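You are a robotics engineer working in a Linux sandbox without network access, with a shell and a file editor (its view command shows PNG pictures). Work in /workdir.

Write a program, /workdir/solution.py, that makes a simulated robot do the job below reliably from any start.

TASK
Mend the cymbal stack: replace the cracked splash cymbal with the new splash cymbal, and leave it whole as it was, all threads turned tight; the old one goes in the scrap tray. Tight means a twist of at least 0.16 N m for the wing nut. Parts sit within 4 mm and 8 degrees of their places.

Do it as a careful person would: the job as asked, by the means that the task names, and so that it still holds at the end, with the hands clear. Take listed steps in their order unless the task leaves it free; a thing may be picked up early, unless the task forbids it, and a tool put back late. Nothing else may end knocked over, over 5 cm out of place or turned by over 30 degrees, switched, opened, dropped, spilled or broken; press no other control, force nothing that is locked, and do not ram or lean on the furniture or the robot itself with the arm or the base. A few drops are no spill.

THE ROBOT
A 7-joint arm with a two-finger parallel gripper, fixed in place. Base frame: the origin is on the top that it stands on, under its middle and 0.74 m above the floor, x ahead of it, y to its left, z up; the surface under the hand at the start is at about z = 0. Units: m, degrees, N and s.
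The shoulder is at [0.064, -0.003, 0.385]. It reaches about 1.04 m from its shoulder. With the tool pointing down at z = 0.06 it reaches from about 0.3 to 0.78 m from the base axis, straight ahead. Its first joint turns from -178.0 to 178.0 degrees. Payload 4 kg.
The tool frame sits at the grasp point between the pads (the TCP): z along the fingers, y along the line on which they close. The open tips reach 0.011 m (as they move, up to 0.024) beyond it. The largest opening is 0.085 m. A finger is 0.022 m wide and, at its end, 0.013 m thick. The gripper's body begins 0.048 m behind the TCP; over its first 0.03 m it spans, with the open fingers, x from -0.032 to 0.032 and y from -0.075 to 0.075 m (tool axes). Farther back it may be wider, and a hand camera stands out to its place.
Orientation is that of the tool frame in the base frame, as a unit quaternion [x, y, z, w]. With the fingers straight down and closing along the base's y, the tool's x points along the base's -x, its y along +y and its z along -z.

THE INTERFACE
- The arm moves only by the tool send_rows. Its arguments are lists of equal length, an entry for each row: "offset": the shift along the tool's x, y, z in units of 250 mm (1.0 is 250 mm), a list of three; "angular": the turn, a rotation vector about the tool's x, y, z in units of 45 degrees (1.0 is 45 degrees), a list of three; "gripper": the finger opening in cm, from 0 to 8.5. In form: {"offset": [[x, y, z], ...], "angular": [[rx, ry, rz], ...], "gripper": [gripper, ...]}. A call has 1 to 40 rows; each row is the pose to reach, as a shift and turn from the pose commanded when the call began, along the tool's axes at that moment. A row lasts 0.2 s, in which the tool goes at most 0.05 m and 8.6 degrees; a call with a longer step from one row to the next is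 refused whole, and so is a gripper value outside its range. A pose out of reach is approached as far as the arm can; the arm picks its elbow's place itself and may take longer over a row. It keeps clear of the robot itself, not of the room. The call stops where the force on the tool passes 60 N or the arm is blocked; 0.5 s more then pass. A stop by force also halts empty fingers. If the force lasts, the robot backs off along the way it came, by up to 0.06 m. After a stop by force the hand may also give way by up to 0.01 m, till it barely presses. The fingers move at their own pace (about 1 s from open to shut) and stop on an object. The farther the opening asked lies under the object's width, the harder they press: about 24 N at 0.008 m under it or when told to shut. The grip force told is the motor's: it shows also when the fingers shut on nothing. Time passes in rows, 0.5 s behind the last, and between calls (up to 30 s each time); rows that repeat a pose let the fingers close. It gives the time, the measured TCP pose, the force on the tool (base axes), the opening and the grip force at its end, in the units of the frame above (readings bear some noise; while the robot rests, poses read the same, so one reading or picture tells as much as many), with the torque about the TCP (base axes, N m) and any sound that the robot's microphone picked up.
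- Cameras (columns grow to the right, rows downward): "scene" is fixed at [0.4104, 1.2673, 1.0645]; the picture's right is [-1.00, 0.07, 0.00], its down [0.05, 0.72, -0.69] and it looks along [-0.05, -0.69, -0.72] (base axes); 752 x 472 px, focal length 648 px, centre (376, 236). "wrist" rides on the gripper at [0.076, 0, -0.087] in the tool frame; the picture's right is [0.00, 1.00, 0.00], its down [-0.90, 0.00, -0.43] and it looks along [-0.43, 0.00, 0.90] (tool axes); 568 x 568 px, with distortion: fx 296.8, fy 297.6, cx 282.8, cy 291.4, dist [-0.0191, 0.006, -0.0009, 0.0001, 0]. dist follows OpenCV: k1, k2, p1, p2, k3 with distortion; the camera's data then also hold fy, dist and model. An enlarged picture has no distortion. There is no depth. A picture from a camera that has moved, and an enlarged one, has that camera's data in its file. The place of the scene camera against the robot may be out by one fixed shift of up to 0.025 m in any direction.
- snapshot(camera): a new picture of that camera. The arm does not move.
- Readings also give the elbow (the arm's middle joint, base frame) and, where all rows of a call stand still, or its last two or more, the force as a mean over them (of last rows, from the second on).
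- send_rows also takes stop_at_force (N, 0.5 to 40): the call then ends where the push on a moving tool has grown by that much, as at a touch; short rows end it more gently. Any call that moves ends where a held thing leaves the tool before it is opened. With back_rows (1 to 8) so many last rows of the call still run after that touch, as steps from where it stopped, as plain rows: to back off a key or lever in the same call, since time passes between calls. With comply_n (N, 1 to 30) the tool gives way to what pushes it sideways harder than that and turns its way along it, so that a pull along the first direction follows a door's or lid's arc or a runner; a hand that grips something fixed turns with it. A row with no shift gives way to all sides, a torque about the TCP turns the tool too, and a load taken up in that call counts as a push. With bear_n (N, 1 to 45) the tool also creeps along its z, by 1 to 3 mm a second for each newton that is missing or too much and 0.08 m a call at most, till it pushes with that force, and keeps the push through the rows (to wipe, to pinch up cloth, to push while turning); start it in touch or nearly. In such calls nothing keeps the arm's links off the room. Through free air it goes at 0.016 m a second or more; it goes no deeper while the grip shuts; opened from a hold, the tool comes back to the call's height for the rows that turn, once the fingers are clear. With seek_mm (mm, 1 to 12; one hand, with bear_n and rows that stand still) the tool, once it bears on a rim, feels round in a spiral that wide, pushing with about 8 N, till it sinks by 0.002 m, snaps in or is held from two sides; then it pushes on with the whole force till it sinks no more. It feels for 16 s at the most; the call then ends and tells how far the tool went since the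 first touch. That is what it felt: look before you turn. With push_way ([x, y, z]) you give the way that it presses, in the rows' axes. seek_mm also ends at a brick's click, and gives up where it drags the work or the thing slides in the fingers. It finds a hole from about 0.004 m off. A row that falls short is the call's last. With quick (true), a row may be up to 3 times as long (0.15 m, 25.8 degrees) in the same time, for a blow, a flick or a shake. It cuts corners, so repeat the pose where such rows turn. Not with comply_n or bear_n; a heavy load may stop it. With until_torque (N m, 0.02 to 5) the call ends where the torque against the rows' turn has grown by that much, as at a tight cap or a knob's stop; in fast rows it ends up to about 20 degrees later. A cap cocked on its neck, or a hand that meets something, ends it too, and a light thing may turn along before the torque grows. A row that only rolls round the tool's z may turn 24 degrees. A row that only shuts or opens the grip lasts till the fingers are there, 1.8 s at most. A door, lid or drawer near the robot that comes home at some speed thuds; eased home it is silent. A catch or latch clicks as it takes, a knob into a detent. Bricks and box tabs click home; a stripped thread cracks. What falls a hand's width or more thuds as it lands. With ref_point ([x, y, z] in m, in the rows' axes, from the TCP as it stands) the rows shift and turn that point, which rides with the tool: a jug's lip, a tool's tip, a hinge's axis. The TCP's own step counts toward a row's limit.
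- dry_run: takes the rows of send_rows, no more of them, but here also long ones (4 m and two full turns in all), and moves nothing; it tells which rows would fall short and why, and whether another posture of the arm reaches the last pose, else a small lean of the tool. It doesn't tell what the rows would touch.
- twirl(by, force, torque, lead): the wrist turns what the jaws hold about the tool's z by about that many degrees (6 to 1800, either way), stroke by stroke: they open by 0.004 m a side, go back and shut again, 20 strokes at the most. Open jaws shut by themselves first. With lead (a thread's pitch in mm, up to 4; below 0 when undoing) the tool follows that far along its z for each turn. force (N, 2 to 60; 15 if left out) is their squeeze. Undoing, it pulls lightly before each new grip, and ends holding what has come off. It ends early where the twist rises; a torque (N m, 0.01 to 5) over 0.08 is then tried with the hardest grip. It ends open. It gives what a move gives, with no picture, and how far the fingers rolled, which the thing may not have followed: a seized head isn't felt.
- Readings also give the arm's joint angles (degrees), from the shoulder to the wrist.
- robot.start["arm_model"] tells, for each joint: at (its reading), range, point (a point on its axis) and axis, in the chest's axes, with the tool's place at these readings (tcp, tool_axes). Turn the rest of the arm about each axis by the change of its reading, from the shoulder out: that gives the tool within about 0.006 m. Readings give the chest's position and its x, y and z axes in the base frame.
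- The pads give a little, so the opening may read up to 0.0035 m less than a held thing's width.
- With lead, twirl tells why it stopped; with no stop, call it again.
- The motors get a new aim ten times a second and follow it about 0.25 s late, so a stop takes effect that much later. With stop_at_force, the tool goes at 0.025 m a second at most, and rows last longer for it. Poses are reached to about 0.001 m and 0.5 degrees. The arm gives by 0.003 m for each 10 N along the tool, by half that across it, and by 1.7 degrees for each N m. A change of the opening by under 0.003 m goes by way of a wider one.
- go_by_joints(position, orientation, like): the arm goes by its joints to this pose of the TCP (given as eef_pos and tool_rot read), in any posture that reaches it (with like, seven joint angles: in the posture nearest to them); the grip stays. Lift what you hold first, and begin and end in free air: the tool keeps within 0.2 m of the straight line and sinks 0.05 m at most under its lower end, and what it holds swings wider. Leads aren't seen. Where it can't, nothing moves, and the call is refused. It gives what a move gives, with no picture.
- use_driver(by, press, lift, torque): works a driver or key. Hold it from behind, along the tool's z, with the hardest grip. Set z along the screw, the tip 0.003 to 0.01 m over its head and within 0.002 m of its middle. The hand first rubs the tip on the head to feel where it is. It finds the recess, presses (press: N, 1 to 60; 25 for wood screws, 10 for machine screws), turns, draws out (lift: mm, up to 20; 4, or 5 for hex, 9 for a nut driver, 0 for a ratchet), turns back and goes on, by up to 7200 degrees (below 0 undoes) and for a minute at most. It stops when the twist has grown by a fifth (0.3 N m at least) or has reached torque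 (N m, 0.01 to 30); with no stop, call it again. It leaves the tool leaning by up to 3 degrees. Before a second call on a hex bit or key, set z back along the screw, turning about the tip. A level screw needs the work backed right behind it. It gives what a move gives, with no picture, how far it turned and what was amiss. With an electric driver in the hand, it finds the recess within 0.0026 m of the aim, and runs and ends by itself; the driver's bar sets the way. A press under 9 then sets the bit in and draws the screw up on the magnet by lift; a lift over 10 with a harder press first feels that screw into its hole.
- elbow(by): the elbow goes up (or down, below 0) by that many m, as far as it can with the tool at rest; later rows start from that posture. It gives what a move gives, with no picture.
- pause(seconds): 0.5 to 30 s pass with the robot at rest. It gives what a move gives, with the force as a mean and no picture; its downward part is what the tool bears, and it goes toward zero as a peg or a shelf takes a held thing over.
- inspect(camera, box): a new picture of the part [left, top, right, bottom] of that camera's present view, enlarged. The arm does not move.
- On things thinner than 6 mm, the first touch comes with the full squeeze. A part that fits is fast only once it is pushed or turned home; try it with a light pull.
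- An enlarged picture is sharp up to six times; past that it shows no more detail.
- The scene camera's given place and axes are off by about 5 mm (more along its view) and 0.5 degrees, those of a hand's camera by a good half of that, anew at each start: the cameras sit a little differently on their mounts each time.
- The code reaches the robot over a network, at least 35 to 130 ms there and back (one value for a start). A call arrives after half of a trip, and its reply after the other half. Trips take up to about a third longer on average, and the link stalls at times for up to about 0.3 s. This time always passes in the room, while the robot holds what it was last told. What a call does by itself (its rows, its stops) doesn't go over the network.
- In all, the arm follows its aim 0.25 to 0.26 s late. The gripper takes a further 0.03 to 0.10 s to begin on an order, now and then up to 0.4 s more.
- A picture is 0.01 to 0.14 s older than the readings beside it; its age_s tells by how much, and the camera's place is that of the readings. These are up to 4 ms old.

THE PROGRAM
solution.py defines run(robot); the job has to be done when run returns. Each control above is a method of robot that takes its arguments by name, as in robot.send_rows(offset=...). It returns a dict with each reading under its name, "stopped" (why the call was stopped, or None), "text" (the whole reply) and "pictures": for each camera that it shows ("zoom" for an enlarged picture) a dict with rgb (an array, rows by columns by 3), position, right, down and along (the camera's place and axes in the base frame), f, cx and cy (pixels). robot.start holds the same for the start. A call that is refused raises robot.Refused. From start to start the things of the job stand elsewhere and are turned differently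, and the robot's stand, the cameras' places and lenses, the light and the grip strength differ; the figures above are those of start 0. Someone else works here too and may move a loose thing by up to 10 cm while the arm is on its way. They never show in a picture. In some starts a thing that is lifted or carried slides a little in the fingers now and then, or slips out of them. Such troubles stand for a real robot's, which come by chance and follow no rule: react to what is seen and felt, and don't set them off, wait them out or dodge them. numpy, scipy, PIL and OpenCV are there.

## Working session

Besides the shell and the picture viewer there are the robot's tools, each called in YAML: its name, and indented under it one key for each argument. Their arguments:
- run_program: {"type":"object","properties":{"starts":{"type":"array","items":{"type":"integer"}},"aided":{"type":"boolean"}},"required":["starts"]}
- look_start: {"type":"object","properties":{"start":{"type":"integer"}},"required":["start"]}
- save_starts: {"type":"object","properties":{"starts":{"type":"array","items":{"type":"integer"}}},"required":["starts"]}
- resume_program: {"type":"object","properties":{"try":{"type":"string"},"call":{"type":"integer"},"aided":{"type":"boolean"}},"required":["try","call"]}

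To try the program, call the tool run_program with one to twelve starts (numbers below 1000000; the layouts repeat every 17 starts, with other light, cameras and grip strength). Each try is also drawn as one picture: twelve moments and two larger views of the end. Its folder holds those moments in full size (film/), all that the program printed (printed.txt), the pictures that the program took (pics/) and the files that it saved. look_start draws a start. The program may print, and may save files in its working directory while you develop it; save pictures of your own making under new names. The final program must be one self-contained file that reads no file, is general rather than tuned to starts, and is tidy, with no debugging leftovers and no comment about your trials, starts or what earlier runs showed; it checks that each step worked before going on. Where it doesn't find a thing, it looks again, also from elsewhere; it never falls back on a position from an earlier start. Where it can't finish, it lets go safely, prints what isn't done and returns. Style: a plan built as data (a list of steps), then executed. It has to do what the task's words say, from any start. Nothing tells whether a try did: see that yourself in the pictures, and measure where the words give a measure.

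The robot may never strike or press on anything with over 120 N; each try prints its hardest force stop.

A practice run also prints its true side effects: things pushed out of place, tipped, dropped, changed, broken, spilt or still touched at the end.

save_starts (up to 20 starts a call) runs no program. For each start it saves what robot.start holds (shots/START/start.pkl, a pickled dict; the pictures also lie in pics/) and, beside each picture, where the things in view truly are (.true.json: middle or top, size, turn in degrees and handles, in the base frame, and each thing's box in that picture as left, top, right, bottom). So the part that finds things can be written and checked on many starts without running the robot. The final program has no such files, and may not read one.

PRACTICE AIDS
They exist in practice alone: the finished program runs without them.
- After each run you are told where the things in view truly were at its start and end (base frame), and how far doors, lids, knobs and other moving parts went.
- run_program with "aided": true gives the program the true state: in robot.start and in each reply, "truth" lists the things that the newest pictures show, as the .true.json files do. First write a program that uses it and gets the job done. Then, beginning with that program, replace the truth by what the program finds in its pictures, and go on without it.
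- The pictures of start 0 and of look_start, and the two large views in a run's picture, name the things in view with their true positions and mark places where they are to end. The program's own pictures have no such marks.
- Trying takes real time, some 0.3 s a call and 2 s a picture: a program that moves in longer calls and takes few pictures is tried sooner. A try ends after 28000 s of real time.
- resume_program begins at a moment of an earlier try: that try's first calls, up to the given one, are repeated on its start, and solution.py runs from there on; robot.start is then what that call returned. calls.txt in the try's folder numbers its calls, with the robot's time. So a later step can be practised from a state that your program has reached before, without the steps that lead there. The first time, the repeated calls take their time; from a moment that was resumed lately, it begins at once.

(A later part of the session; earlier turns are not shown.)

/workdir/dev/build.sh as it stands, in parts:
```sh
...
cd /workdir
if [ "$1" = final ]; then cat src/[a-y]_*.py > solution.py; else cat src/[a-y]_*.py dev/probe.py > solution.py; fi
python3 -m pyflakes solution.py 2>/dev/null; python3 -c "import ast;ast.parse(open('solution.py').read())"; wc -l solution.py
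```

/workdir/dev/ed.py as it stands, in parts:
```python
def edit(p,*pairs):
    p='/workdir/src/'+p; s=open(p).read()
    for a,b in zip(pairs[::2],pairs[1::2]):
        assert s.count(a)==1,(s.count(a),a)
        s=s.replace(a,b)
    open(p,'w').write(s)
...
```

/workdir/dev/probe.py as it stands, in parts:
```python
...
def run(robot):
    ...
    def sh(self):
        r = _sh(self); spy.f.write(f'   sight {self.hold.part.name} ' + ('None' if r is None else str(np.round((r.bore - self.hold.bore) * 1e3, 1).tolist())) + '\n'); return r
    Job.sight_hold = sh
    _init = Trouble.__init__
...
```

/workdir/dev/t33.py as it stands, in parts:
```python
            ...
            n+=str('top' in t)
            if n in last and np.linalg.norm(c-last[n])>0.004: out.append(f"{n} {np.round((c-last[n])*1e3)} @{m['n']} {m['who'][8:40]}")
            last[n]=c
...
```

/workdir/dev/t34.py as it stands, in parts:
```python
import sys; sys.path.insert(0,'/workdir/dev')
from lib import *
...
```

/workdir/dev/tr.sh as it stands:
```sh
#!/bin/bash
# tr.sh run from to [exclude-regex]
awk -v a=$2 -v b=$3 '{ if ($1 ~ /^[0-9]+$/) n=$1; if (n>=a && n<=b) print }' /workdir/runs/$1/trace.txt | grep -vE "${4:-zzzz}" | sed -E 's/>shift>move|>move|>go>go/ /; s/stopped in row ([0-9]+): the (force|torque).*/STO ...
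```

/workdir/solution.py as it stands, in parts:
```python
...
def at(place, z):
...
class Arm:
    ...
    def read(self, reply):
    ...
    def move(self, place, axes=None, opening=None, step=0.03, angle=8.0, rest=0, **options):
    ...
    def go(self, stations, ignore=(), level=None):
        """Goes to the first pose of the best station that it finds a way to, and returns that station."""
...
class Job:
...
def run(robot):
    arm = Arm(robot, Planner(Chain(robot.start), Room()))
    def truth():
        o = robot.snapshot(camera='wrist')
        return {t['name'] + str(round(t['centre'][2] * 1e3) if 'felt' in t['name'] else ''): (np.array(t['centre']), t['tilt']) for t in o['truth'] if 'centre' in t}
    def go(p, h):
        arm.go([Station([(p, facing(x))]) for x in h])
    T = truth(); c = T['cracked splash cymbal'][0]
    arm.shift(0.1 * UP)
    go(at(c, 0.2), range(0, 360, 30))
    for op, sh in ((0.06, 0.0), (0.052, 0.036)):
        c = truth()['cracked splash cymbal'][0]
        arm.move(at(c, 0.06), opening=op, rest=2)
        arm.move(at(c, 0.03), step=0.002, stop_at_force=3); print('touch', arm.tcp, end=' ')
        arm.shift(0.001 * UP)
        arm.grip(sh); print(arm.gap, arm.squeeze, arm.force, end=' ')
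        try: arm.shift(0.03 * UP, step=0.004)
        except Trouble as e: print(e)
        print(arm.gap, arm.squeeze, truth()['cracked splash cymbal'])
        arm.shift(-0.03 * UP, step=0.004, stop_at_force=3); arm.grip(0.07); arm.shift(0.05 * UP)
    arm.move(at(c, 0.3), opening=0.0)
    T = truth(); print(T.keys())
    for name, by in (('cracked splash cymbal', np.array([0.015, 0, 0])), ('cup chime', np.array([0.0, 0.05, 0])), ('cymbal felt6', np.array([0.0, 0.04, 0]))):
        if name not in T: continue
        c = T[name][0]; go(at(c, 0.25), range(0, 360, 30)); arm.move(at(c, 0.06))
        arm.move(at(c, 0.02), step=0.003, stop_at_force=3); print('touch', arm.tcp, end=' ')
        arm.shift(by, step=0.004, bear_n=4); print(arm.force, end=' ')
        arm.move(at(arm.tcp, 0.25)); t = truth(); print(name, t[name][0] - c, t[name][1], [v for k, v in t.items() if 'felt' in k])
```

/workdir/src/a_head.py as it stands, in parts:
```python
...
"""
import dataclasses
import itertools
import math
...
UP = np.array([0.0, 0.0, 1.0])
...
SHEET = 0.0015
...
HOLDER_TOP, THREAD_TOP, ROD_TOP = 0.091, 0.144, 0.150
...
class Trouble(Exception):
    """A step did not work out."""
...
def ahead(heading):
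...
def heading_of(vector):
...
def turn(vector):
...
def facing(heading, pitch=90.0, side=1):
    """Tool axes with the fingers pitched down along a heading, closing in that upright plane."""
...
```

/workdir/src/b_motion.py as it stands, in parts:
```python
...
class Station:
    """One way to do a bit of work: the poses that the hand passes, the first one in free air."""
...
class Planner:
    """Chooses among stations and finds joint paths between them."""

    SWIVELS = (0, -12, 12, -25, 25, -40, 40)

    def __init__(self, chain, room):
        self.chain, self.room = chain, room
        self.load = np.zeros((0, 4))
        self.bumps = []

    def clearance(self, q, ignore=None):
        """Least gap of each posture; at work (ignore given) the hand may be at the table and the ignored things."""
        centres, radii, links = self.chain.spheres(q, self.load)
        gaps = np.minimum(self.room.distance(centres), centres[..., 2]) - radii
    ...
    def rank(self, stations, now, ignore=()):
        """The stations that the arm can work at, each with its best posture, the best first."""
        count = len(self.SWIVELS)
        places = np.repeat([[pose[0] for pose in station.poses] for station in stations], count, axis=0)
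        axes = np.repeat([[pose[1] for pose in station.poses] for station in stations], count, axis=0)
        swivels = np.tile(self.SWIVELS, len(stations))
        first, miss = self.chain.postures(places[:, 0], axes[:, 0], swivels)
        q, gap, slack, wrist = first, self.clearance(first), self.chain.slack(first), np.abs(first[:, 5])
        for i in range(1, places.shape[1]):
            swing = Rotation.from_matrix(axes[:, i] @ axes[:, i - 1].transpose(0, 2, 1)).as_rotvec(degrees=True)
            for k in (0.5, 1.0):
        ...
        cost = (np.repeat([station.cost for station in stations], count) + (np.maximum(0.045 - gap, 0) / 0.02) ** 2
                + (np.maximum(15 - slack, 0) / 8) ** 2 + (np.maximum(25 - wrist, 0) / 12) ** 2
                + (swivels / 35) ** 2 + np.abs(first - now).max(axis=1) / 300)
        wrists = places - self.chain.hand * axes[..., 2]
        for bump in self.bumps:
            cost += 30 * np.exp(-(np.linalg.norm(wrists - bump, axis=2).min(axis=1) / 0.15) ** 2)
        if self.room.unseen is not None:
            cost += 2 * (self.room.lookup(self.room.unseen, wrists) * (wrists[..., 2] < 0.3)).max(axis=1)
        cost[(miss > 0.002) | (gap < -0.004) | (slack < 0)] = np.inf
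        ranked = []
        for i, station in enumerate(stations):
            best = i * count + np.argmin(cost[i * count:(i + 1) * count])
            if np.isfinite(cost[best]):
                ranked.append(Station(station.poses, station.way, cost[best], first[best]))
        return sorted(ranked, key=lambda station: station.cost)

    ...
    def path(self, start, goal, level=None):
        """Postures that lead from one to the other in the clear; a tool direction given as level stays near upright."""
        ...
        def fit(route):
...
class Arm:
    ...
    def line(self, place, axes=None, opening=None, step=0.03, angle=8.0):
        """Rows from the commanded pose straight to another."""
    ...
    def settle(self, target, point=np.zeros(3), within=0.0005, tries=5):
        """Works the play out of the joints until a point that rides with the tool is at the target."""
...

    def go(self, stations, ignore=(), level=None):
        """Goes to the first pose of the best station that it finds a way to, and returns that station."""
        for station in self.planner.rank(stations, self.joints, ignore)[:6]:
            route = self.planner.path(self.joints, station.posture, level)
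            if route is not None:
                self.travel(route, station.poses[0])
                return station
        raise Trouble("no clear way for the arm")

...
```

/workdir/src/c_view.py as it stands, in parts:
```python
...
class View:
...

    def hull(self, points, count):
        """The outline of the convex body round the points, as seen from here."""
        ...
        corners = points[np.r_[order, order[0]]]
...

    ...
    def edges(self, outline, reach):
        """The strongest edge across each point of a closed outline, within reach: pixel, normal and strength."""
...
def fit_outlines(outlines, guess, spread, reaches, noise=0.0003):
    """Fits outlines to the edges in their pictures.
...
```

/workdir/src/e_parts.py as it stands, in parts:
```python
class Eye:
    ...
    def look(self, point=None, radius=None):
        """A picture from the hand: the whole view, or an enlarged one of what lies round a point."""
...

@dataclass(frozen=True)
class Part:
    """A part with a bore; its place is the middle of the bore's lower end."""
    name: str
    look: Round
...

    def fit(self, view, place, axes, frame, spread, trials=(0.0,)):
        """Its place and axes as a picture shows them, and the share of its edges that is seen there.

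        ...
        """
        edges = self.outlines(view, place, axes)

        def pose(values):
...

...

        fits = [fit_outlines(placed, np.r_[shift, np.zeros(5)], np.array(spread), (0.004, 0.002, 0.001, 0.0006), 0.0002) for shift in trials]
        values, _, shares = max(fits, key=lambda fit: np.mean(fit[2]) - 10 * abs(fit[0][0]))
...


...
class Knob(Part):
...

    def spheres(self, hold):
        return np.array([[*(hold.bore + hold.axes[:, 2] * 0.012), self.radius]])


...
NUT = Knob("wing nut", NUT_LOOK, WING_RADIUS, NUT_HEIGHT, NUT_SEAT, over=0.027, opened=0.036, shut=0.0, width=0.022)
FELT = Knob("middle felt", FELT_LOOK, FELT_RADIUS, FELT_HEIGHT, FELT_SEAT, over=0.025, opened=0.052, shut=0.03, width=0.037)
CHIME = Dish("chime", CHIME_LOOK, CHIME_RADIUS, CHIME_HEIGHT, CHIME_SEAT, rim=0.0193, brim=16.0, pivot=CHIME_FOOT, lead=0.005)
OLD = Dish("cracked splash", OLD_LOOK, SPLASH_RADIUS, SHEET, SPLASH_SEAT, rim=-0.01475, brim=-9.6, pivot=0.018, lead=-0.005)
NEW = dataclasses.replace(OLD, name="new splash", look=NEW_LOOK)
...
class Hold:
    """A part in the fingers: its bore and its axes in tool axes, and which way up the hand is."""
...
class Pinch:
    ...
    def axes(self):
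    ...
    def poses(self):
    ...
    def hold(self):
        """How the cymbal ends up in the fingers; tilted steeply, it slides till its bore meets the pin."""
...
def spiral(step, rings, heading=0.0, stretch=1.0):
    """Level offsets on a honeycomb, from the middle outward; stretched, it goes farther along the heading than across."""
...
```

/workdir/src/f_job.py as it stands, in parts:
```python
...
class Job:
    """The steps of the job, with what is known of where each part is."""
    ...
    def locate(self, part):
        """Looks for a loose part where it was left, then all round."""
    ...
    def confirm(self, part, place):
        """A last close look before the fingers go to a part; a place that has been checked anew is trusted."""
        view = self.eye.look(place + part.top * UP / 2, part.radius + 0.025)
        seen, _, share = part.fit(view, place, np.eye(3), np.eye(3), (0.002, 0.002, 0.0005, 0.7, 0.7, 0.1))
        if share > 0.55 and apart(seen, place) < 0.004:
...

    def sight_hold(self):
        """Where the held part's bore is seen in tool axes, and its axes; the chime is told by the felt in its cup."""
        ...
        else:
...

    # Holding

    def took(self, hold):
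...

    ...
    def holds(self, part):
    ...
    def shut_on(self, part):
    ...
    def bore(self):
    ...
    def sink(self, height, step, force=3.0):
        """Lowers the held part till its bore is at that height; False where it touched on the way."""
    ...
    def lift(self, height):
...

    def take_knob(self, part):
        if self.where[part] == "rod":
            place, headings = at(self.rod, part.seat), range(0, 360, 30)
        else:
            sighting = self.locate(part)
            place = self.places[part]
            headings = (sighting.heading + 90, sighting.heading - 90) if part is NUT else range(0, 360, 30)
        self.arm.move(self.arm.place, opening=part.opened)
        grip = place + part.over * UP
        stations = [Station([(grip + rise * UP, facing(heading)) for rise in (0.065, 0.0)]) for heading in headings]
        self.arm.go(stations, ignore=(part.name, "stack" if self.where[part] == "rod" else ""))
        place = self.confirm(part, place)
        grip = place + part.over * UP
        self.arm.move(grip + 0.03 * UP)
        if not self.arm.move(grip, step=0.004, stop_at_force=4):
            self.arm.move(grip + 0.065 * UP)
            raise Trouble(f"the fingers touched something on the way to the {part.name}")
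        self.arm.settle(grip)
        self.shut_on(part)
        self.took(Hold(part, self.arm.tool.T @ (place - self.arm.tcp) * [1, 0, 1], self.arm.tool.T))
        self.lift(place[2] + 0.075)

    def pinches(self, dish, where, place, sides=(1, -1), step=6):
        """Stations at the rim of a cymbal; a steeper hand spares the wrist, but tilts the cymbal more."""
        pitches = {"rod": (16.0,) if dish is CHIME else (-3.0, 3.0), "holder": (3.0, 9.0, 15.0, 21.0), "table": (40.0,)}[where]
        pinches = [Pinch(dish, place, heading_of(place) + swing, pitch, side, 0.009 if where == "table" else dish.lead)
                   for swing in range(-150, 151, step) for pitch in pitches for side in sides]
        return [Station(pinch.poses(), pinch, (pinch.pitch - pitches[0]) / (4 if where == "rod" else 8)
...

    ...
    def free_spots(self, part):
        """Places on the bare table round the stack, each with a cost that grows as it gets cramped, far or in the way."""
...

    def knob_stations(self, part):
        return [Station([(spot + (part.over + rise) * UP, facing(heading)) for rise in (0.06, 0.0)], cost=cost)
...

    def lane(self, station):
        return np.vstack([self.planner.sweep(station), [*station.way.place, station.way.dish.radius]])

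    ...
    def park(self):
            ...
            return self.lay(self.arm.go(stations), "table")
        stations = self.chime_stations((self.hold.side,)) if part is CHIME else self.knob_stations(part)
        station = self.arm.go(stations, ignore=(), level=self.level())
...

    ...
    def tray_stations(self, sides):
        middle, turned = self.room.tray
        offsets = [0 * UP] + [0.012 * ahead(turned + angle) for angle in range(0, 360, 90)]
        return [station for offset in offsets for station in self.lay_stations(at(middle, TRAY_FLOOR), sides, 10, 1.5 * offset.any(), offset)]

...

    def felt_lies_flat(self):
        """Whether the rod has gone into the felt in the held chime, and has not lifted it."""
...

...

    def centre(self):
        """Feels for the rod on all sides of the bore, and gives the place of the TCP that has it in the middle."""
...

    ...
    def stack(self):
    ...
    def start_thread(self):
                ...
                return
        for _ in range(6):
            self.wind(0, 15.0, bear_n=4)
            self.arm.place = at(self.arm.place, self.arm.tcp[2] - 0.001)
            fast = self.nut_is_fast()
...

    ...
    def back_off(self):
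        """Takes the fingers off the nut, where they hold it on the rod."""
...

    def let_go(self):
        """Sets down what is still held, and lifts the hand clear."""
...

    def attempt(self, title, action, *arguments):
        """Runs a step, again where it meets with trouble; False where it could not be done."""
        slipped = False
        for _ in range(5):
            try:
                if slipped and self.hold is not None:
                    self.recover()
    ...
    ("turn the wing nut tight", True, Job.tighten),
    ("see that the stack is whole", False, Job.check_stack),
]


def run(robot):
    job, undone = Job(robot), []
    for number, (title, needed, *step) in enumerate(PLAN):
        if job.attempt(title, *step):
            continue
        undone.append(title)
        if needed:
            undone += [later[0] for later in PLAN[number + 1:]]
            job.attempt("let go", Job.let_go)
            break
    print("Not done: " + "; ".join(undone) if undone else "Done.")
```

```bash
cd /workdir; grep -HE "check_tray.*PIC" runs/02[34]*/trace.txt | sed -E 's/runs.//; s/.trace.txt//; s/ attempt.*PIC[0-9]+//; s/, /,/g' | python3 -c "
import sys,re,math
L=[(round(math.hypot(*map(int,re.search(r'cracked\[(-?\d+),(-?\d+)',l).groups()))),l.strip()) for l in sys.stdin]
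for x in sorted(L)[:5]: print(*x)
print([x[0] for x in sorted(L)])"
```

```text
245 023_start44:163 325 new[124,703,74]/0 felt[-129,370,6]/0 chime[223,345,10]/0 felt[222,346,8]/0 nut[-55,445,12]/0 cracked[14,245,13]/0
741 023_start41:158 328 new[181,-215,74]/0 felt[254,-576,6]/0 chime[530,-373,10]/0 felt[529,-374,8]/0 nut[255,-475,12]/0 cracked[443,-594,13]/0
743 023_start49:161 327 new[213,187,74]/0 felt[510,243,6]/0 chime[432,495,10]/0 felt[433,494,8]/0 nut[586,194,12]/0 cracked[630,393,13]/0
746 024_start58:161 334 new[181,-215,74]/0 felt[254,-575,6]/0 chime[529,-372,10]/0 felt[528,-373,8]/0 nut[254,-474,12]/0 cracked[448,-596,13]/0
747 023_start48:163 319 new[218,183,74]/0 felt[476,329,6]/0 chime[412,507,10]/0 felt[413,506,8]/0 nut[525,253,12]/0 cracked[623,412,13]/0
[245, 741, 743, 746, 747, 764, 767, 774, 775, 775, 781, 784, 785, 794, 797, 803, 805, 806, 807, 809, 815, 816]
```

```bash
cd /workdir; python3 - <<'E'
s=open('solution.py').read()
s=s.replace("go(at(c, 0.2), range(0, 360, 30))","go(at(c, 0.1), range(0, 360, 30))").replace("arm.move(at(c, 0.3), opening=0.0)","arm.move(at(c*0.9, 0.2), opening=0.0)").replace("go(at(c, 0.25), range","go(at(c, 0.11), range").replace("at(arm.tcp, 0.25)","at(arm.tcp, 0.11)")
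open('solution.py','w').write(s)
E
```

```text
(no output)
```

resume_program:
  try: "023_start41"
  call: 158
  aided: true

```text
start 41: the program crashed; ended at 327 s after 1 calls; force stops 0; side effects: none; picture: runs/028_start41/film.png
truly, at the start (base frame, m): cymbal stand middle [0.354, -0.325, 0.075], turned 135.0 degrees; new splash cymbal middle [0.181, -0.215, 0.074], turned 157.0 degrees; cymbal felt middle [0.354, -0.325, 0.115], turned 135.0 degrees; cup chime middle [0.354, -0.325, 0.131], turned 135.0 degrees; cymbal felt middle [0.354, -0.325, 0.129], turned 135.0 degrees; wing nut middle [0.354, -0.325, 0.147], turned 135.0 degrees; cracked splash cymbal middle [0.354, -0.325, 0.101], turned 135.0 degrees; scrap tray top [0.456, -0.58, 0.004], turned 126.0 degrees; cymbal leaflet middle [-0.035, -0.302, 0.133], turned 134.0 degrees
truly, at the end (base frame, m): cymbal stand middle [0.354, -0.325, 0.075], turned 135.0 degrees; cymbal felt middle [0.354, -0.325, 0.101], turned 135.0 degrees; new splash cymbal middle [0.181, -0.215, 0.074], turned 157.0 degrees; cymbal felt middle [0.254, -0.576, 0.006], turned 61.0 degrees; cup chime middle [0.531, -0.373, 0.01], turned 151.0 degrees; cymbal felt middle [0.53, -0.374, 0.008], turned 151.0 degrees; wing nut middle [0.254, -0.476, 0.012], turned 158.0 degrees; cracked splash cymbal middle [0.442, -0.595, 0.013], turned 122.0 degrees; scrap tray top [0.456, -0.58, 0.004], turned 126.0 degrees; scrap tray middle [0.456, -0.58, 0.013], turned 126.0 degrees; folded teal t-shirt middle [0.439, -0.687, -0.184], turned 136.0 degrees; folded teal t-shirt middle [0.439, -0.695, -0.204], turned 134.0 degrees; shirt board middle [0.439, -0.693, -0.217], turned 135.0 degrees;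 teal t-shirt middle [0.238, -0.49, -0.185]
Traceback (most recent call last):
  File "solution.py", line 1608, in run
    T = truth(); c = T['cracked splash cymbal'][0]
  File "solution.py", line 1605, in truth
    return {t['name'] + str(round(t['centre'][2] * 1e3) if 'felt' in t['name'] else ''): (np.array(t['centre']), t['tilt']) for t in o['truth'] if 'centre' in t}
                                                                                                                 ~^^^^^^^^
KeyError: 'tilt'
```

```bash
cd /workdir; sed -i "s/t\['tilt'\]) for t in o\['truth'\] if 'centre' in t}/t['tilt']) for t in o['truth'] if 'centre' in t and 'tilt' in t}/" solution.py
```

```text
(no output)
```

resume_program:
  try: "023_start41"
  call: 158
  aided: true

```text
start 41: the program ran to its end; ended at 396 s after 44 calls; force stops 0; side effects: none; picture: runs/029_start41/film.png
truly, at the start (base frame, m): cymbal stand middle [0.354, -0.325, 0.075], turned 135.0 degrees; new splash cymbal middle [0.181, -0.215, 0.074], turned 157.0 degrees; cymbal felt middle [0.354, -0.325, 0.115], turned 135.0 degrees; cup chime middle [0.354, -0.325, 0.131], turned 135.0 degrees; cymbal felt middle [0.354, -0.325, 0.129], turned 135.0 degrees; wing nut middle [0.354, -0.325, 0.147], turned 135.0 degrees; cracked splash cymbal middle [0.354, -0.325, 0.101], turned 135.0 degrees; scrap tray top [0.456, -0.58, 0.004], turned 126.0 degrees; cymbal leaflet middle [-0.035, -0.302, 0.133], turned 134.0 degrees
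truly, at the end (base frame, m): cymbal stand middle [0.354, -0.325, 0.075], turned 135.0 degrees; cymbal felt middle [0.354, -0.325, 0.101], turned 135.0 degrees; new splash cymbal middle [0.181, -0.215, 0.074], turned 157.0 degrees; cymbal felt middle [0.254, -0.576, 0.006], turned 61.0 degrees; cup chime middle [0.531, -0.343, 0.01], turned 152.0 degrees; cymbal felt middle [0.53, -0.343, 0.008], turned 152.0 degrees; wing nut middle [0.254, -0.476, 0.012], turned 158.0 degrees; cracked splash cymbal middle [0.461, -0.606, 0.013], turned 123.0 degrees; scrap tray top [0.459, -0.581, 0.004], turned 126.0 degrees; scrap tray middle [0.459, -0.581, 0.013], turned 126.0 degrees; teal t-shirt middle [0.238, -0.49, -0.185]; cymbal holder middle [0.181, -0.215, 0.046], turned 157.0 degrees; folded teal t-shirt middle [0.439, -0.687, -0.184], turned 136.0 degrees; cymbal leaflet middle [-0.035, -0.302, 0.133], turned 134.0 degrees; folded teal t-shirt middle [0.439, -0.695, -0.204], turned 134.0 degrees; shirt board middle [0.439, -0.693, -0.217], turned 135.0 degrees
touch [ 0.4417 -0.5954  0.0322] 0.0001 30.7 [-2.17  1.64 11.43] the part left the fingers
0.0001 32.9 (array([ 0.455, -0.604,  0.013]), 0)
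touch [ 0.4554 -0.6051  0.0363] 0.0369 0.3 [-0.28  0.29  4.72] 0.0369 0.1 (array([ 0.457, -0.606,  0.013]), 0)
dict_keys(['cymbal stand', 'cymbal felt101', 'new splash cymbal', 'cymbal felt6', 'cup chime', 'cymbal felt8', 'wing nut', 'cracked splash cymbal', 'scrap tray', 'folded teal t-shirt', 'cymbal holder', 'shirt board'])
touch [ 0.4568 -0.6054  0.0449] [-3.   0.4  4.1] cracked splash cymbal [0.004 0.    0.   ] 0 [(array([ 0.354, -0.325,  0.101]), 0), (array([ 0.254, -0.576,  0.006]), 0), (array([ 0.53 , -0.374,  0.008]), 0)]
touch [ 0.5311 -0.3734  0.0378] [-0.2 -1.9  4. ] cup chime [0.   0.03 0.  ] 0 [(array([ 0.354, -0.325,  0.101]), 0), (array([ 0.254, -0.576,  0.006]), 0), (array([ 0.53 , -0.343,  0.008]), 0)]
touch [ 0.2551 -0.5833  0.0732] [ 0.6 -1.2 -0.6] cymbal felt6 [0. 0. 0.] 0 [(array([ 0.354, -0.325,  0.101]), 0), (array([ 0.254, -0.576,  0.006]), 0), (array([ 0.53 , -0.343,  0.008]), 0)]
```

```bash
cd /workdir; cat dev/ed.py; cat > /tmp/e1.py <<'E'
import sys; sys.path.insert(0,'/workdir/dev')
from ed import *
import os; os.chdir('/workdir/src')
def sub(f,a,b):
    s=open(f).read(); assert s.count(a)==1,(f,a,s.count(a)); open(f,'w').write(s.replace(a,b))
def cut(f,a,b,new):
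    s=open(f).read(); i=s.index(a); j=s.index(b,i); open(f,'w').write(s[:i]+new+s[j:])
sub('a_head.py','import dataclasses\n','import copy\nimport dataclasses\n')
# planner
sub('b_motion.py','''the best first."""
        count''','''the best first; a tight squeeze comes last."""
        if not stations:
            return []
        count''')
sub('b_motion.py','''        cost[(miss > 0.002) | (gap < -0.004) | (slack < 0)] = np.inf
''','''        cost += self.SQUEEZE * np.where(gap < -0.004, gap / -0.004, 0)
        cost[(miss > 0.002) | (gap < -0.015) | (slack < 0)] = np.inf
''')
sub('b_motion.py','''-40, 40)
''','''-40, 40)
    SQUEEZE = 40
''')
sub('b_motion.py','''    def go(self, stations''','''    def seek(self, force, width):
        """Bears on a rim and feels round for the hole in it."""
        self.read(self.robot.send_rows(offset=[[0, 0, 0]] * 3, angular=[[0, 0, 0]] * 3, gripper=[100 * self.opening] * 3,
                                       bear_n=force, seek_mm=1000 * width))
        self.place, self.axes = self.tcp, self.tool

    def go(self, stations''')
# view
sub('c_view.py','''    def hull(self''','''    def reds(self):
        """The same view with nothing in it but how red things are, so that glints make no edges."""
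        view = copy.copy(self)
        view.rgb = np.dstack([np.maximum(self.rgb[..., 0] - self.rgb[..., 1:].max(axis=2), 0)] * 3)
        return view

    def hull(self''')
# parts
cut('e_parts.py','    def fit(self','        edges = self.outlines','''    def fit(self, view, place, axes, frame, spread, trials=((0, 0, 0),)):
        """Its place as a picture shows it, and the share of its edges that is seen there.

        spread tells how far it may be shifted along each axis of the frame and turned about it;
        the fit is begun from each of the trial shifts.
        """
''')
cut('e_parts.py','        fits = [fit_outlines','\n\n@dataclass(frozen=True)\nclass Knob','''        fits = [fit_outlines(placed, np.r_[shift, 0.0, 0, 0], np.array(spread), (0.004, 0.002, 0.001, 0.0006), 0.0002) for shift in trials]
        values, _, shares = max(fits, key=lambda fit: np.mean(fit[2]) - 10 * np.linalg.norm(fit[0][:3]))
        return pose(values)[0], np.mean(shares)
''')
sub('e_parts.py','''    def spheres(self, hold):
        return np.array([[*(hold.bore''','''    def station(self, place, heading, lean):
        """The way down to it with the fingers closing along a heading, and the hand leaning about that line."""
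        grip = place + (self.over + 0.0001 * abs(lean)) * UP
        return Station([(grip + rise * UP, turn(lean * ahead(heading)) @ facing(heading)) for rise in (0.065, 0.0)], lean, abs(lean) / 2.5)

    def spheres(self, hold):
        return np.array([[*(hold.bore''')
f='f_job.py'
sub(f,'seen, _, share = part.fit(view, place, np.eye(3)','seen, share = part.fit(view, place, np.eye(3)')
cut(f,'    def sight_hold','    # Holding','''    def fit_hold(self, part, view, spread, inset=0 * UP):
        """Corrects where the held bore is between the pads by a part that lies so far from it; False where that is not seen."""
        tool = self.arm.tool
        trials = [(x, 0, z) for x in (0, -0.005, 0.005, -0.01, 0.01) for z in (0, spread[2])]
        seen, share = part.fit(view, self.bore() + tool @ inset, tool @ self.hold.axes, tool, spread, trials)
        if share > 0.77:
            self.hold.bore += (tool.T @ (seen - self.bore()) - inset) * [1, 0, 1]
        return share > 0.77

    def sight_hold(self):
        """Looks how the part sits in the fingers; for the chime, True only where the felt lies flat in its cup."""
        part = self.hold.part
        view = self.eye.look(self.bore(), part.radius * 1.25 + 0.012)
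        if isinstance(part, Knob):
            return self.fit_hold(part, view, (0.003, 0.0005, 0.003, 0.5, 4.0, 0.3))
        if part is not CHIME:
            return self.fit_hold(part, view, (0.005, 0.001, 0.0003, 1.2, 0.3, 1.2))
        spread = (0.005, 0.001, 0.005, 1.2, 0.3, 1.2)
        self.fit_hold(CHIME, view, spread)
        return self.fit_hold(FELT, view.reds(), spread, SHEET * self.hold.axes[:, 2] + [0, 0, 0.0006])

''')
cut(f,'    def take_knob','    def pinches','''    def take_knob(self, part):
        """Grips a part from above; out of a tight place it takes it with the hand leaning, and sets it down to take it anew."""
        headings, leans = range(0, 360, 30), (0, 25, -25)
        if self.where[part] == "rod":
            place, leans = at(self.rod, part.seat), (0,)
        else:
            wings = self.locate(part).heading
            place = self.places[part]
            headings = (wings + 90, wings - 90) if part is NUT else headings
        self.arm.move(self.arm.place, opening=part.opened)
        station = self.arm.go([part.station(place, heading, lean) for heading in headings for lean in leans],
                              ignore=(part.name, "stack" if self.where[part] == "rod" else ""))
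        seen = self.confirm(part, place)
        grip = station.poses[1][0] + seen - place
        self.arm.move(grip + 0.03 * UP, stop_at_force=4)
        if not self.arm.move(grip, step=0.004, stop_at_force=4):
            self.arm.move(grip + 0.065 * UP)
            raise Trouble(f"the fingers touched something on the way to the {part.name}")
        self.arm.settle(grip)
        self.shut_on(part)
        self.took(Hold(part, self.arm.tool.T @ (seen - self.arm.tcp) * [1, 0, 1], self.arm.axes.T))
        self.lift(place[2] + 0.075)
        if station.way:
            self.park()
            raise Trouble(f"the {part.name} had to be moved out of a tight place")

''')
cut(f,'    def knob_stations','    def lane','''    def knob_stations(self):
        tools = [turn(angle * UP) @ self.hold.axes.T for angle in range(0, 360, 45)]
        return [Station([(spot + rise * UP - tool @ self.hold.bore, tool) for rise in (0.06, 0.0)], cost=cost)
                for spot, cost in self.free_spots(self.hold.part)[:30] for tool in tools]

''')
sub(f,'self.knob_stations(part)','self.knob_stations()')
sub(f,'''        offsets = [0 * UP] + [0.012 * ahead(turned + angle) for angle in range(0, 360, 90)]
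''','''        offsets = [u * ahead(turned) + v * ahead(turned + 90) for u, v in itertools.product((0, 0.012, -0.012), repeat=2)]
''')
sub(f,'1.5 * offset.any(), offset)','125 * np.linalg.norm(offset), offset)')
cut(f,'    def felt_lies_flat','    def centre','''    def slips_on(self):
        """Lowers the held part a little; True where the rod has gone into its bore, and into that of the felt in the chime."""
        part = self.hold.part
        if part is NUT:
            if not self.sink(ROD_TOP - 0.004, 0.001):
                self.arm.seek(4, 0.004)
            return self.holds(NUT) and self.bore()[2] < ROD_TOP - 0.003
        if part is CHIME:
            return self.sink(ROD_TOP - 0.007, 0.001) and self.sight_hold()
        return self.sink(ROD_TOP - 0.009, 0.001)

    def thread(self):
        """Lowers the held part over the rod, feeling round for its bore; one that will not go is set down to be taken anew."""
        part = self.hold.part
        offsets = spiral(0.0022, 4, heading_of(self.arm.tool[:, 2]), 2.5) if part in (OLD, NEW) else spiral(0.0016, 1 if part is NUT else 2)
        self.sight_hold()
        self.arm.settle(at(self.rod, self.bore()[2]), self.hold.bore, tries=1)
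        if self.sink(ROD_TOP + 0.006, 0.005):
            for offset in offsets[:1] + offsets:
                self.arm.settle(at(self.rod + offset, ROD_TOP + 0.004), self.hold.bore, within=0.001)
                if self.slips_on():
                    return
                self.lift(ROD_TOP + 0.004)
                self.sight_hold()
        self.lift(0.19)
        if part not in (OLD, NEW):
            self.park()
        raise Trouble(f"the {part.name} does not go over the rod")

''')
cut(f,'    def let_go','    def attempt','''    def put_aside(self):
        if self.hold is not None:
            self.park()

    def put_back(self):
        if self.hold is not None:
            self.stack()

    def withdraw(self):
        self.back_off()
        self.arm.move(at(self.arm.place, max(self.arm.place[2], 0.25)))

''')
sub(f,'for _ in range(5):\n            try:\n                if slipped','for _ in range(6):\n            try:\n                if slipped')
sub(f,'''Job.check_stack),
]
''','''Job.check_stack),
]

# What is done instead of the rest where a needed step fails.
RETREAT = [
    ("set down what is held", Job.put_aside),
    ("put it on the rod, where there is no other room", Job.put_back),
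    ("lift the hand clear", Job.withdraw),
]
''')
sub(f,'''            job.attempt("let go", Job.let_go)
''','''            for way_out in RETREAT:
                job.attempt(*way_out)
''')
sub('../dev/probe.py',"""        r = _sh(self); spy.f.write(f'   sight {self.hold.part.name} ' + ('None' if r is None else str(np.round((r.bore - self.hold.bore) * 1e3, 1).tolist())) + '\\n'); return r""","""        b = self.hold.bore.copy(); r = _sh(self); spy.f.write(f'   sight {self.hold.part.name} ' + ('' if r else 'None') + str(np.round((self.hold.bore - b) * 1e3, 1).tolist()) + '\\n'); return r""")
E
python3 /tmp/e1.py && dev/build.sh
```

```text
def edit(p,*pairs):
    p='/workdir/src/'+p; s=open(p).read()
    for a,b in zip(pairs[::2],pairs[1::2]):
        assert s.count(a)==1,(s.count(a),a)
        s=s.replace(a,b)
    open(p,'w').write(s)
def between(p,a,b,new):
    p='/workdir/src/'+p; s=open(p).read()
    i=s.index(a); j=s.index(b,i); open(p,'w').write(s[:i]+new+s[j:])
1715 solution.py
```

```bash
cd /workdir; sed -i "s/(\\\\\[.\*\\\\\]|None)/(None.*|\\\\[.*\\\\])/; s/sight (.\*) (None/sight ([a-z ]*) (None/" dev/sum.py; grep -n "sight (" dev/sum.py; cat dev/t12.py
```

```text
13:            m=re.search(r'sight ([a-z ]*) (None.*|\[.*\])',l); 
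__name__='x'
exec(open('/workdir/dev/t11.py').read().split('ims=[]')[0])
ims=[];lab=[]
for s,d,T in logs():
    if s%2!=int(sys.argv[1]): continue
    t0=time.process_time()
    job=mkjob(s,d,T); job.reserve(); pl=job.planner; rod=job.rod; sts=[]; n,o=job.room.wall; print(s,round((heading_of(n)-T['cymbal stand']['yaw']-90+180)%360-180),round(o-rod[:2]@n,2),end=' ')
    def best(name,stations,ignore,col=None):
        r=pl.rank(stations,job.arm.joints,ignore)
        if not r: print(name,'NONE',end='; '); return None
        w=r[0].way
        print(name,round(r[0].cost,1),f"p{w.pitch:.0f}s{w.side}" if isinstance(w,Pinch) else '',end='; ')
        if col: sts.append((r[0],col))
        return r[0]
    for p in (NUT,CHIME,FELT):
        if p is CHIME:
            h=best('chime',job.pinches(CHIME,'rod',at(rod,CHIME.seat)),('stack',)).way.hold()
            job.where[p]='table'; job.note_stack(); pl.load=CHIME.spheres(h)
            r=best('park',job.chime_stations((h.side,)),(),(255,255,255)); sp=r.way.place; job.lanes[CHIME]=job.lane(r); pl.load=np.zeros((0,4))
        else: sp=at(best(p.name[-4:],job.knob_stations(p),()).poses[0][0],0)
        job.where[p]='table'; job.note_stack(); job.note(p,sp)
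    h=best('old',job.pinches(OLD,'rod',at(rod,OLD.seat)),('stack',),(255,0,0)).way.hold()
    job.where[OLD]='hand'; job.note_stack(); pl.load=OLD.spheres(h)
    best('tray',job.tray_stations((h.side,)),('tray',),(0,100,255)); pl.load=np.zeros((0,4))
    r=best('new',job.pinches(NEW,'holder',job.places[NEW]),(NEW.name,'holder'),(0,255,0))
    if r: best('put',job.pinches(NEW,'rod',at(rod,OLD.seat),(r.way.side,)),('stack',))
    job.where[NEW]=job.where[FELT]='rod'; job.note_stack(); job.room.things.pop(NEW.name)
    best('rechime',job.pinches(CHIME,'table',job.places[CHIME]),(CHIME.name,))
    print(f'{time.process_time()-t0:.0f}s')
    ims.append(draw(job,sts)); lab.append(s)
tile(ims,3,f'/workdir/v/m{sys.argv[1]}.png',labels=lab)
```

run_program:
  starts: [56,57,61,60]
  aided: true

```text
start 56: the program ran to its end; ended at 737 s after 390 calls; force stops 0; side effects: none; picture: runs/030_start56/film.png
truly, at the start (base frame, m): cymbal stand middle [0.396, 0.353, 0.075], turned -135.0 degrees; new splash cymbal middle [0.297, 0.186, 0.074], turned -153.0 degrees; cup chime middle [0.396, 0.353, 0.131], turned -135.0 degrees; cymbal felt middle [0.396, 0.353, 0.129], turned -135.0 degrees; wing nut middle [0.396, 0.353, 0.147], turned -135.0 degrees; cracked splash cymbal middle [0.396, 0.353, 0.101], turned -135.0 degrees; scrap tray top [0.63, 0.449, 0.004], turned -135.0 degrees
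truly, at the end (base frame, m): cymbal stand middle [0.395, 0.353, 0.075], turned -135.0 degrees; new splash cymbal middle [0.396, 0.352, 0.101], turned -121.0 degrees; cup chime middle [0.394, 0.352, 0.131], turned -129.0 degrees; cymbal felt middle [0.395, 0.352, 0.129], turned -130.0 degrees; wing nut middle [0.395, 0.353, 0.147], turned -93.0 degrees; cracked splash cymbal middle [0.643, 0.445, 0.013], turned -115.0 degrees; scrap tray top [0.63, 0.449, 0.004], turned -135.0 degrees; cymbal holder middle [0.297, 0.186, 0.046], turned -153.0 degrees; scrap tray middle [0.63, 0.449, 0.013], turned -135.0 degrees
put the middle felt back: the fingers touched something on the way to the middle felt
put the middle felt back: the middle felt had to be moved out of a tight place
Done.

start 57: the program ran to its end; ended at 669 s after 337 calls; force stops 0; side effects: none; picture: runs/030_start57/film.png
truly, at the start (base frame, m): cymbal stand middle [0.389, -0.361, 0.075], turned 135.0 degrees; new splash cymbal middle [0.211, -0.232, 0.074], turned 107.0 degrees; cup chime middle [0.389, -0.361, 0.131], turned 135.0 degrees; cymbal felt middle [0.389, -0.361, 0.129], turned 135.0 degrees; wing nut middle [0.389, -0.361, 0.147], turned 135.0 degrees; cracked splash cymbal middle [0.389, -0.361, 0.101], turned 135.0 degrees; scrap tray top [0.488, -0.587, 0.004], turned 135.0 degrees; cymbal leaflet middle [-0.009, -0.326, 0.133], turned 136.0 degrees; cymbal holder middle [0.211, -0.232, 0.046], turned 107.0 degrees
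truly, at the end (base frame, m): cymbal stand middle [0.389, -0.361, 0.075], turned 135.0 degrees; new splash cymbal middle [0.39, -0.36, 0.101], turned 136.0 degrees; cup chime middle [0.39, -0.359, 0.131], turned 150.0 degrees; cymbal felt middle [0.389, -0.36, 0.129], turned 150.0 degrees; wing nut middle [0.389, -0.361, 0.147], turned 124.0 degrees; cracked splash cymbal middle [0.484, -0.604, 0.013], turned 162.0 degrees; scrap tray top [0.488, -0.587, 0.004], turned 135.0 degrees; scrap tray middle [0.488, -0.587, 0.013], turned 135.0 degrees; cymbal holder middle [0.211, -0.232, 0.046], turned 107.0 degrees
Done.

start 61: the program ran to its end; ended at 642 s after 313 calls; force stops 0; side effects: none; picture: runs/030_start61/film.png
truly, at the start (base frame, m): cymbal stand middle [0.12, 0.47, 0.075], turned 90.0 degrees; new splash cymbal middle [0.124, 0.703, 0.074], turned 74.0 degrees; cup chime middle [0.12, 0.47, 0.131], turned 90.0 degrees; cymbal felt middle [0.12, 0.47, 0.129], turned 90.0 degrees; wing nut middle [0.12, 0.47, 0.147], turned 90.0 degrees; cracked splash cymbal middle [0.12, 0.47, 0.101], turned 90.0 degrees; scrap tray top [0.03, 0.24, 0.004], turned 90.0 degrees
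truly, at the end (base frame, m): cymbal stand middle [0.12, 0.47, 0.075], turned 90.0 degrees; new splash cymbal middle [0.121, 0.47, 0.101], turned 76.0 degrees; cup chime middle [0.12, 0.469, 0.131], turned 99.0 degrees; cymbal felt middle [0.12, 0.47, 0.129], turned 98.0 degrees; wing nut middle [0.12, 0.47, 0.147], turned -144.0 degrees; cracked splash cymbal middle [0.034, 0.245, 0.013], turned 146.0 degrees; scrap tray top [0.03, 0.24, 0.004], turned 90.0 degrees; scrap tray middle [0.03, 0.24, 0.013], turned 90.0 degrees; cymbal holder middle [0.124, 0.703, 0.046], turned 74.0 degrees; cymbal leaflet middle [-0.105, 0.768, 0.133], turned 97.0 degrees
Done.

start 60: the program ran to its end; ended at 736 s after 400 calls; force stops 0; side effects: none; picture: runs/030_start60/film.png
truly, at the start (base frame, m): cymbal stand middle [0.361, 0.389, 0.075], turned -135.0 degrees; new splash cymbal middle [0.191, 0.284, 0.074], turned -157.0 degrees; cup chime middle [0.361, 0.389, 0.131], turned -135.0 degrees; cymbal felt middle [0.361, 0.389, 0.129], turned -135.0 degrees; wing nut middle [0.361, 0.389, 0.147], turned -135.0 degrees; cracked splash cymbal middle [0.361, 0.389, 0.101], turned -135.0 degrees; scrap tray top [0.636, 0.474, 0.004], turned -125.0 degrees; cymbal holder middle [0.191, 0.284, 0.046], turned -157.0 degrees; cymbal leaflet middle [0.359, 0.076, 0.133], turned -132.0 degrees
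truly, at the end (base frame, m): cymbal stand middle [0.36, 0.388, 0.075], turned -135.0 degrees; new splash cymbal middle [0.36, 0.389, 0.101], turned -130.0 degrees; cup chime middle [0.36, 0.389, 0.131], turned -147.0 degrees; cymbal felt middle [0.361, 0.388, 0.129], turned -147.0 degrees; wing nut middle [0.36, 0.388, 0.147], turned -164.0 degrees; cracked splash cymbal middle [0.651, 0.466, 0.013], turned -119.0 degrees; scrap tray top [0.636, 0.474, 0.004], turned -125.0 degrees; cymbal holder middle [0.191, 0.284, 0.046], turned -157.0 degrees; cymbal leaflet middle [0.359, 0.076, 0.133], turned -132.0 degrees; scrap tray middle [0.636, 0.474, 0.013], turned -125.0 degrees
Done.
```

```bash
cd /workdir; python3 dev/sum.py '030_*' | cut -c1-500; sed -i 's/if n in last and/if not any(k in n for k in ("shirt","block")) and n in last and/' dev/t33.py; python3 dev/t33.py '030*'; n=$(grep -B1 "fingers touched" runs/030_start56/trace.txt | head -1 | cut -d' ' -f1); dev/tr.sh 030_start56 $((n-7)) $((n+22)) settle | sed 's/attempt>//' | cut -c1-130;  grep -E "take_knob.*PIC" runs/030_start56/trace.txt | sed -E 's/ \[.*PIC/ PIC/; s/, /,/g'
```

```text
030_start56 sp[-1.2,0.0,0.0] !the fingers touched something on the  !the middle felt had to be moved out o fe[-0.4,0.0,0.7] fe[-0.2,0.0,0.3] fe[-0.1,0.0,0.1] p2s2 ch[0.5,0.0,2.8] ch[-1.3,0.0,2.5] nu[0.1,0.0,0.4] | tw 0.22 z160.9 lat 4@313start_thread 
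030_start57 sp[-0.8,0.0,0.0] fe[-0.2,0.0,-0.2] ch[-1.2,0.0,1.3] ch[-0.2,0.0,0.4] nu[0.1,0.0,-0.1] | tw 0.23 z162.0 lat 6@283tighten 
030_start60 sp[-0.5,0.0,-0.0] p0s1 fe[-0.4,0.0,-0.0] ch[-0.2,0.0,3.0] ch[-0.4,0.0,1.0] nu[-0.2,0.0,-0.2] | tw 0.24 z161.2 lat 6@50unscrew 
030_start61 sp[-0.9,0.0,0.0] fe[0.1,0.0,-0.4] ch[-1.3,0.0,1.3] ch[-0.2,0.0,0.4] nu[-1.0,0.0,1.0] | tw 0.23 z161.6 lat 4@83unscrew 
030_start56 ['cymbal feltFalse [54. -9.  0.] @195 take_knob>locate>look_down>look', 'cymbal feltFalse [-129.  -90.    0.] @215 take_knob>locate>look_down>look']
186 387 take_knob>locate>look_down [614.1,235.2,252.4] h-60 F[-0.7,-0.3,-1.7] T0.02 g22.2/0 q[23,47,0,63,0,70,7] dq0 
 go cost 0.4 of 12 cpu 0.0
187 387 take_knob>locate>look_down>look [614.1,235.2,252.4] h-60 F[-0.7,-0.3,-1.7] T0.02 g22.2/0 PIC18
 spot r19 [645.9,252.9,0.0] 0.90 0.0
188 388 take_knob [614.4,234.8,252.4] h-60 F[-0.1,0.1,-0.1] T0.03 g52.1/0 
189 391 take_knob [646.3,252.8,90.1] h-30 F[1.1,-0.1,0.4] T0.01 g52.1/0 q[23,64,-1,60,1,57,36] dq1 
 go cost 0.9 of 36 cpu 0.1
190 391 take_knob>confirm>look [646.3,252.8,90.1] h-30 F[1.1,-0.1,0.4] T0.01 g52.1/0 PIC19
191 393 take_knob [646.9,254.2,55.6] h-30 F[0.5,0.4,-0.2] T0.02 g52.1/0 
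192 395 take_knob [647.0,252.6,32.5] h-30 F[-0.1,0.2,0.7] T0.05 g52.1/0 STOP8
193 396 take_knob [645.2,250.8,89.8] h-30 F[0.5,-0.1,0.2] T0.02 g52.1/0 
 TROUBLE ('the fingers touched something on the way to the middle felt',)
194 398 take_knob>locate>look_down [614.4,234.7,252.5] h-60 F[-0.4,-0.9,-1.2] T0.01 g52.1/0 q[23,47,0,64,0,69,7] dq0 
 go cost 0.1 of 12 cpu 0.0
195 398 take_knob>locate>look_down>look [614.4,234.7,252.5] h-60 F[-0.4,-0.9,-1.2] T0.01 g52.1/0 PIC20
 spot r19 [648.1,245.1,0.0] 0.01 0.0
 spot r19 [701.1,243.1,0.0] 0.86 0.0
196 400 take_knob [614.4,234.8,252.2] h-60 F[0.1,-0.2,-0.1] T0.04 g52.1/0 
197 404 take_knob [700.7,243.4,92.3] h30 F[0.5,0.0,0.0] T0.0 g52.1/0 q[31,72,-1,46,29,66,75] dq1 
 go cost 11.8 of 36 cpu 0.1
198 404 take_knob>confirm>look [700.7,243.4,92.3] h30 F[0.5,0.0,0.0] T0.0 g52.1/0 PIC21
199 406 take_knob [701.3,243.2,57.2] h30 F[-0.5,-0.1,0.1] T0.0 g52.1/0 
200 408 take_knob [700.1,242.7,26.3] h30 F[0.4,0.4,0.9] T-0.02 g52.1/0 
206 413 take_knob>shut_on>grip [700.0,243.8,27.6] h30 F[-0.2,-0.0,-0.0] T0.02 g37.7/25 
207 416 take_knob>lift [699.7,244.1,102.3] h30 F[0.2,-0.2,-0.4] T-0.02 g37.7/25 
208 419 take_knob>park [571.1,153.7,86.7] h-15 F[-0.1,0.1,-0.8] T0.0 g37.7/26 q[27,63,0,68,20,68,37] dq0 
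 go cost 1.9 of 240 cpu 0.3
209 422 take_knob>park>sink [570.4,153.9,45.3] h-15 F[-1.2,0.2,0.3] T0.0 g37.7/26 
210 425 take_knob>park>sink [571.5,154.5,27.3] h-15 F[0.3,0.7,1.0] T-0.02 g37.7/25 STOP11
211 426 take_knob>park>grip [571.2,153.8,27.5] h-15 F[0.0,0.2,0.2] T0.03 g52.6/0 
212 427 take_knob>park [570.9,153.7,90.7] h-15 F[-0.1,0.0,-1.1] T-0.01 g52.6/0 
 TROUBLE ('the middle felt had to be moved out of a tight place',)
213 432 take_knob>locate>look_down [614.6,326.4,221.9] h-89 F[-0.4,-0.2,0.2] T0.01 g52.6/0 q[29,48,-6,70,9,53,-37] dq1 
214 436 take_knob>locate>look_down [571.7,190.3,252.0] h-180 F[1.1,-0.4,-0.9] T-0.01 g52.6/0 q[22,39,2,79,-2,62,-108] dq2 
 go cost 1.5 of 12 cpu 0.1
215 436 take_knob>locate>look_down>look [571.7,190.3,252.0] h-180 F[1.1,-0.4,-0.9] T-0.01 g52.6/0 PIC22
 spot r19 [571.4,153.2,0.0] 0.89 0.0
124 257 attempt>take_knob>confirm>look PIC10 new[297,186,74]/0 felt[395,353,115]/0 chime[439,530,10]/0 felt[440,530,8]/0 nut[546,253,12]/0 cracked[395,353,101]/0 
187 387 attempt>take_knob>locate>look_down>look PIC18 felt[395,353,101]/0 new[395,352,101]/0 felt[646,253,6]/0 chime[439,530,10]/0 felt[440,530,8]/0 nut[546,253,12]/0 cracked[643,445,13]/0 
190 391 attempt>take_knob>confirm>look PIC19 felt[395,353,101]/0 new[395,352,101]/0 felt[646,253,6]/0 chime[439,530,10]/0 felt[440,530,8]/0 nut[546,253,12]/0 cracked[643,445,13]/0 
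195 398 attempt>take_knob>locate>look_down>look PIC20 felt[395,353,101]/0 new[395,352,101]/0 felt[700,244,6]/0 chime[439,530,10]/0 felt[440,530,8]/0 nut[546,253,12]/0 cracked[643,445,13]/0 
198 404 attempt>take_knob>confirm>look PIC21 felt[395,353,101]/0 new[395,352,101]/0 felt[700,244,6]/0 chime[439,530,10]/0 felt[440,530,8]/0 nut[546,253,12]/0 cracked[643,445,13]/0 
215 436 attempt>take_knob>locate>look_down>look PIC22 felt[395,353,101]/0 new[395,352,101]/0 felt[571,154,6]/0 chime[439,530,10]/0 felt[440,530,8]/0 nut[546,253,12]/0 cracked[643,445,13]/0 
219 448 attempt>take_knob>confirm>look PIC23 felt[395,353,101]/0 new[395,352,101]/0 felt[571,154,6]/0 chime[439,530,10]/0 felt[440,530,8]/0 nut[546,253,12]/0 cracked[643,445,13]/0 
295 561 attempt>take_knob>locate>look_down>look PIC33 new[395,352,101]/0 felt[395,352,115]/0 chime[394,352,131]/0 felt[395,352,129]/0 nut[546,253,12]/0 cracked[643,445,13]/0 
298 569 attempt>take_knob>confirm>look PIC34 new[395,352,101]/0 felt[395,352,115]/0 chime[394,352,131]/0 felt[395,352,129]/0 nut[546,253,12]/0 cracked[643,445,13]/0 
```

```bash
cd /workdir; n=$(grep "held thing left" runs/023_start49/trace.txt | head -1 | cut -d' ' -f1); dev/tr.sh 023_start49 $((n-2)) $((n+4)) | sed 's/attempt>//' | cut -c1-200; grep -l "left the tool" runs/*/trace.txt runs/*/printed.txt; grep -h "left the tool" runs/0[01]*/trace.txt runs/02[01]*/trace.txt | cut -c1-250
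```

```text
250 474 take_dish [376.5,505.5,32.6] h169 F[-0.1,0.5,-0.5] T-0.03 g21.9/0 
251 478 take_dish [385.6,503.0,53.3] h169 F[-0.1,-0.3,2.1] T-0.04 g2.3/32 
252 481 take_dish>lift [386.1,503.3,124.4] h169 F[-0.7,0.5,-0.6] T0.02 g0.1/30 stopped in row 8: the held thing left the tool; the commanded pose is now the measu
 TROUBLE ('the part left the fingers',)
253 482 recover [386.1,501.9,163.3] h169 F[0.7,0.1,-0.1] T-0.02 g58.6/0 
254 486 take_dish>locate>look_down [469.6,512.2,250.9] h120 F[0.2,0.0,-0.1] T0.0 g61.9/0 q[50,56,-4,45,3,79,157] dq4 
 go cost 0.2 of 12 cpu 0.0
255 486 take_dish>locate>look_down>look [469.6,512.2,250.9] h120 F[0.2,0.0,-0.1] T0.0 g61.9/0 PIC26
 spot r54 [424.5,496.0,0.0] 0.93 0.0
256 487 take_dish [469.6,512.4,250.5] h120 F[0.0,-0.1,0.2] T0.0 g21.7/0 
runs/023_start49/trace.txt
runs/006_start8/printed.txt
```

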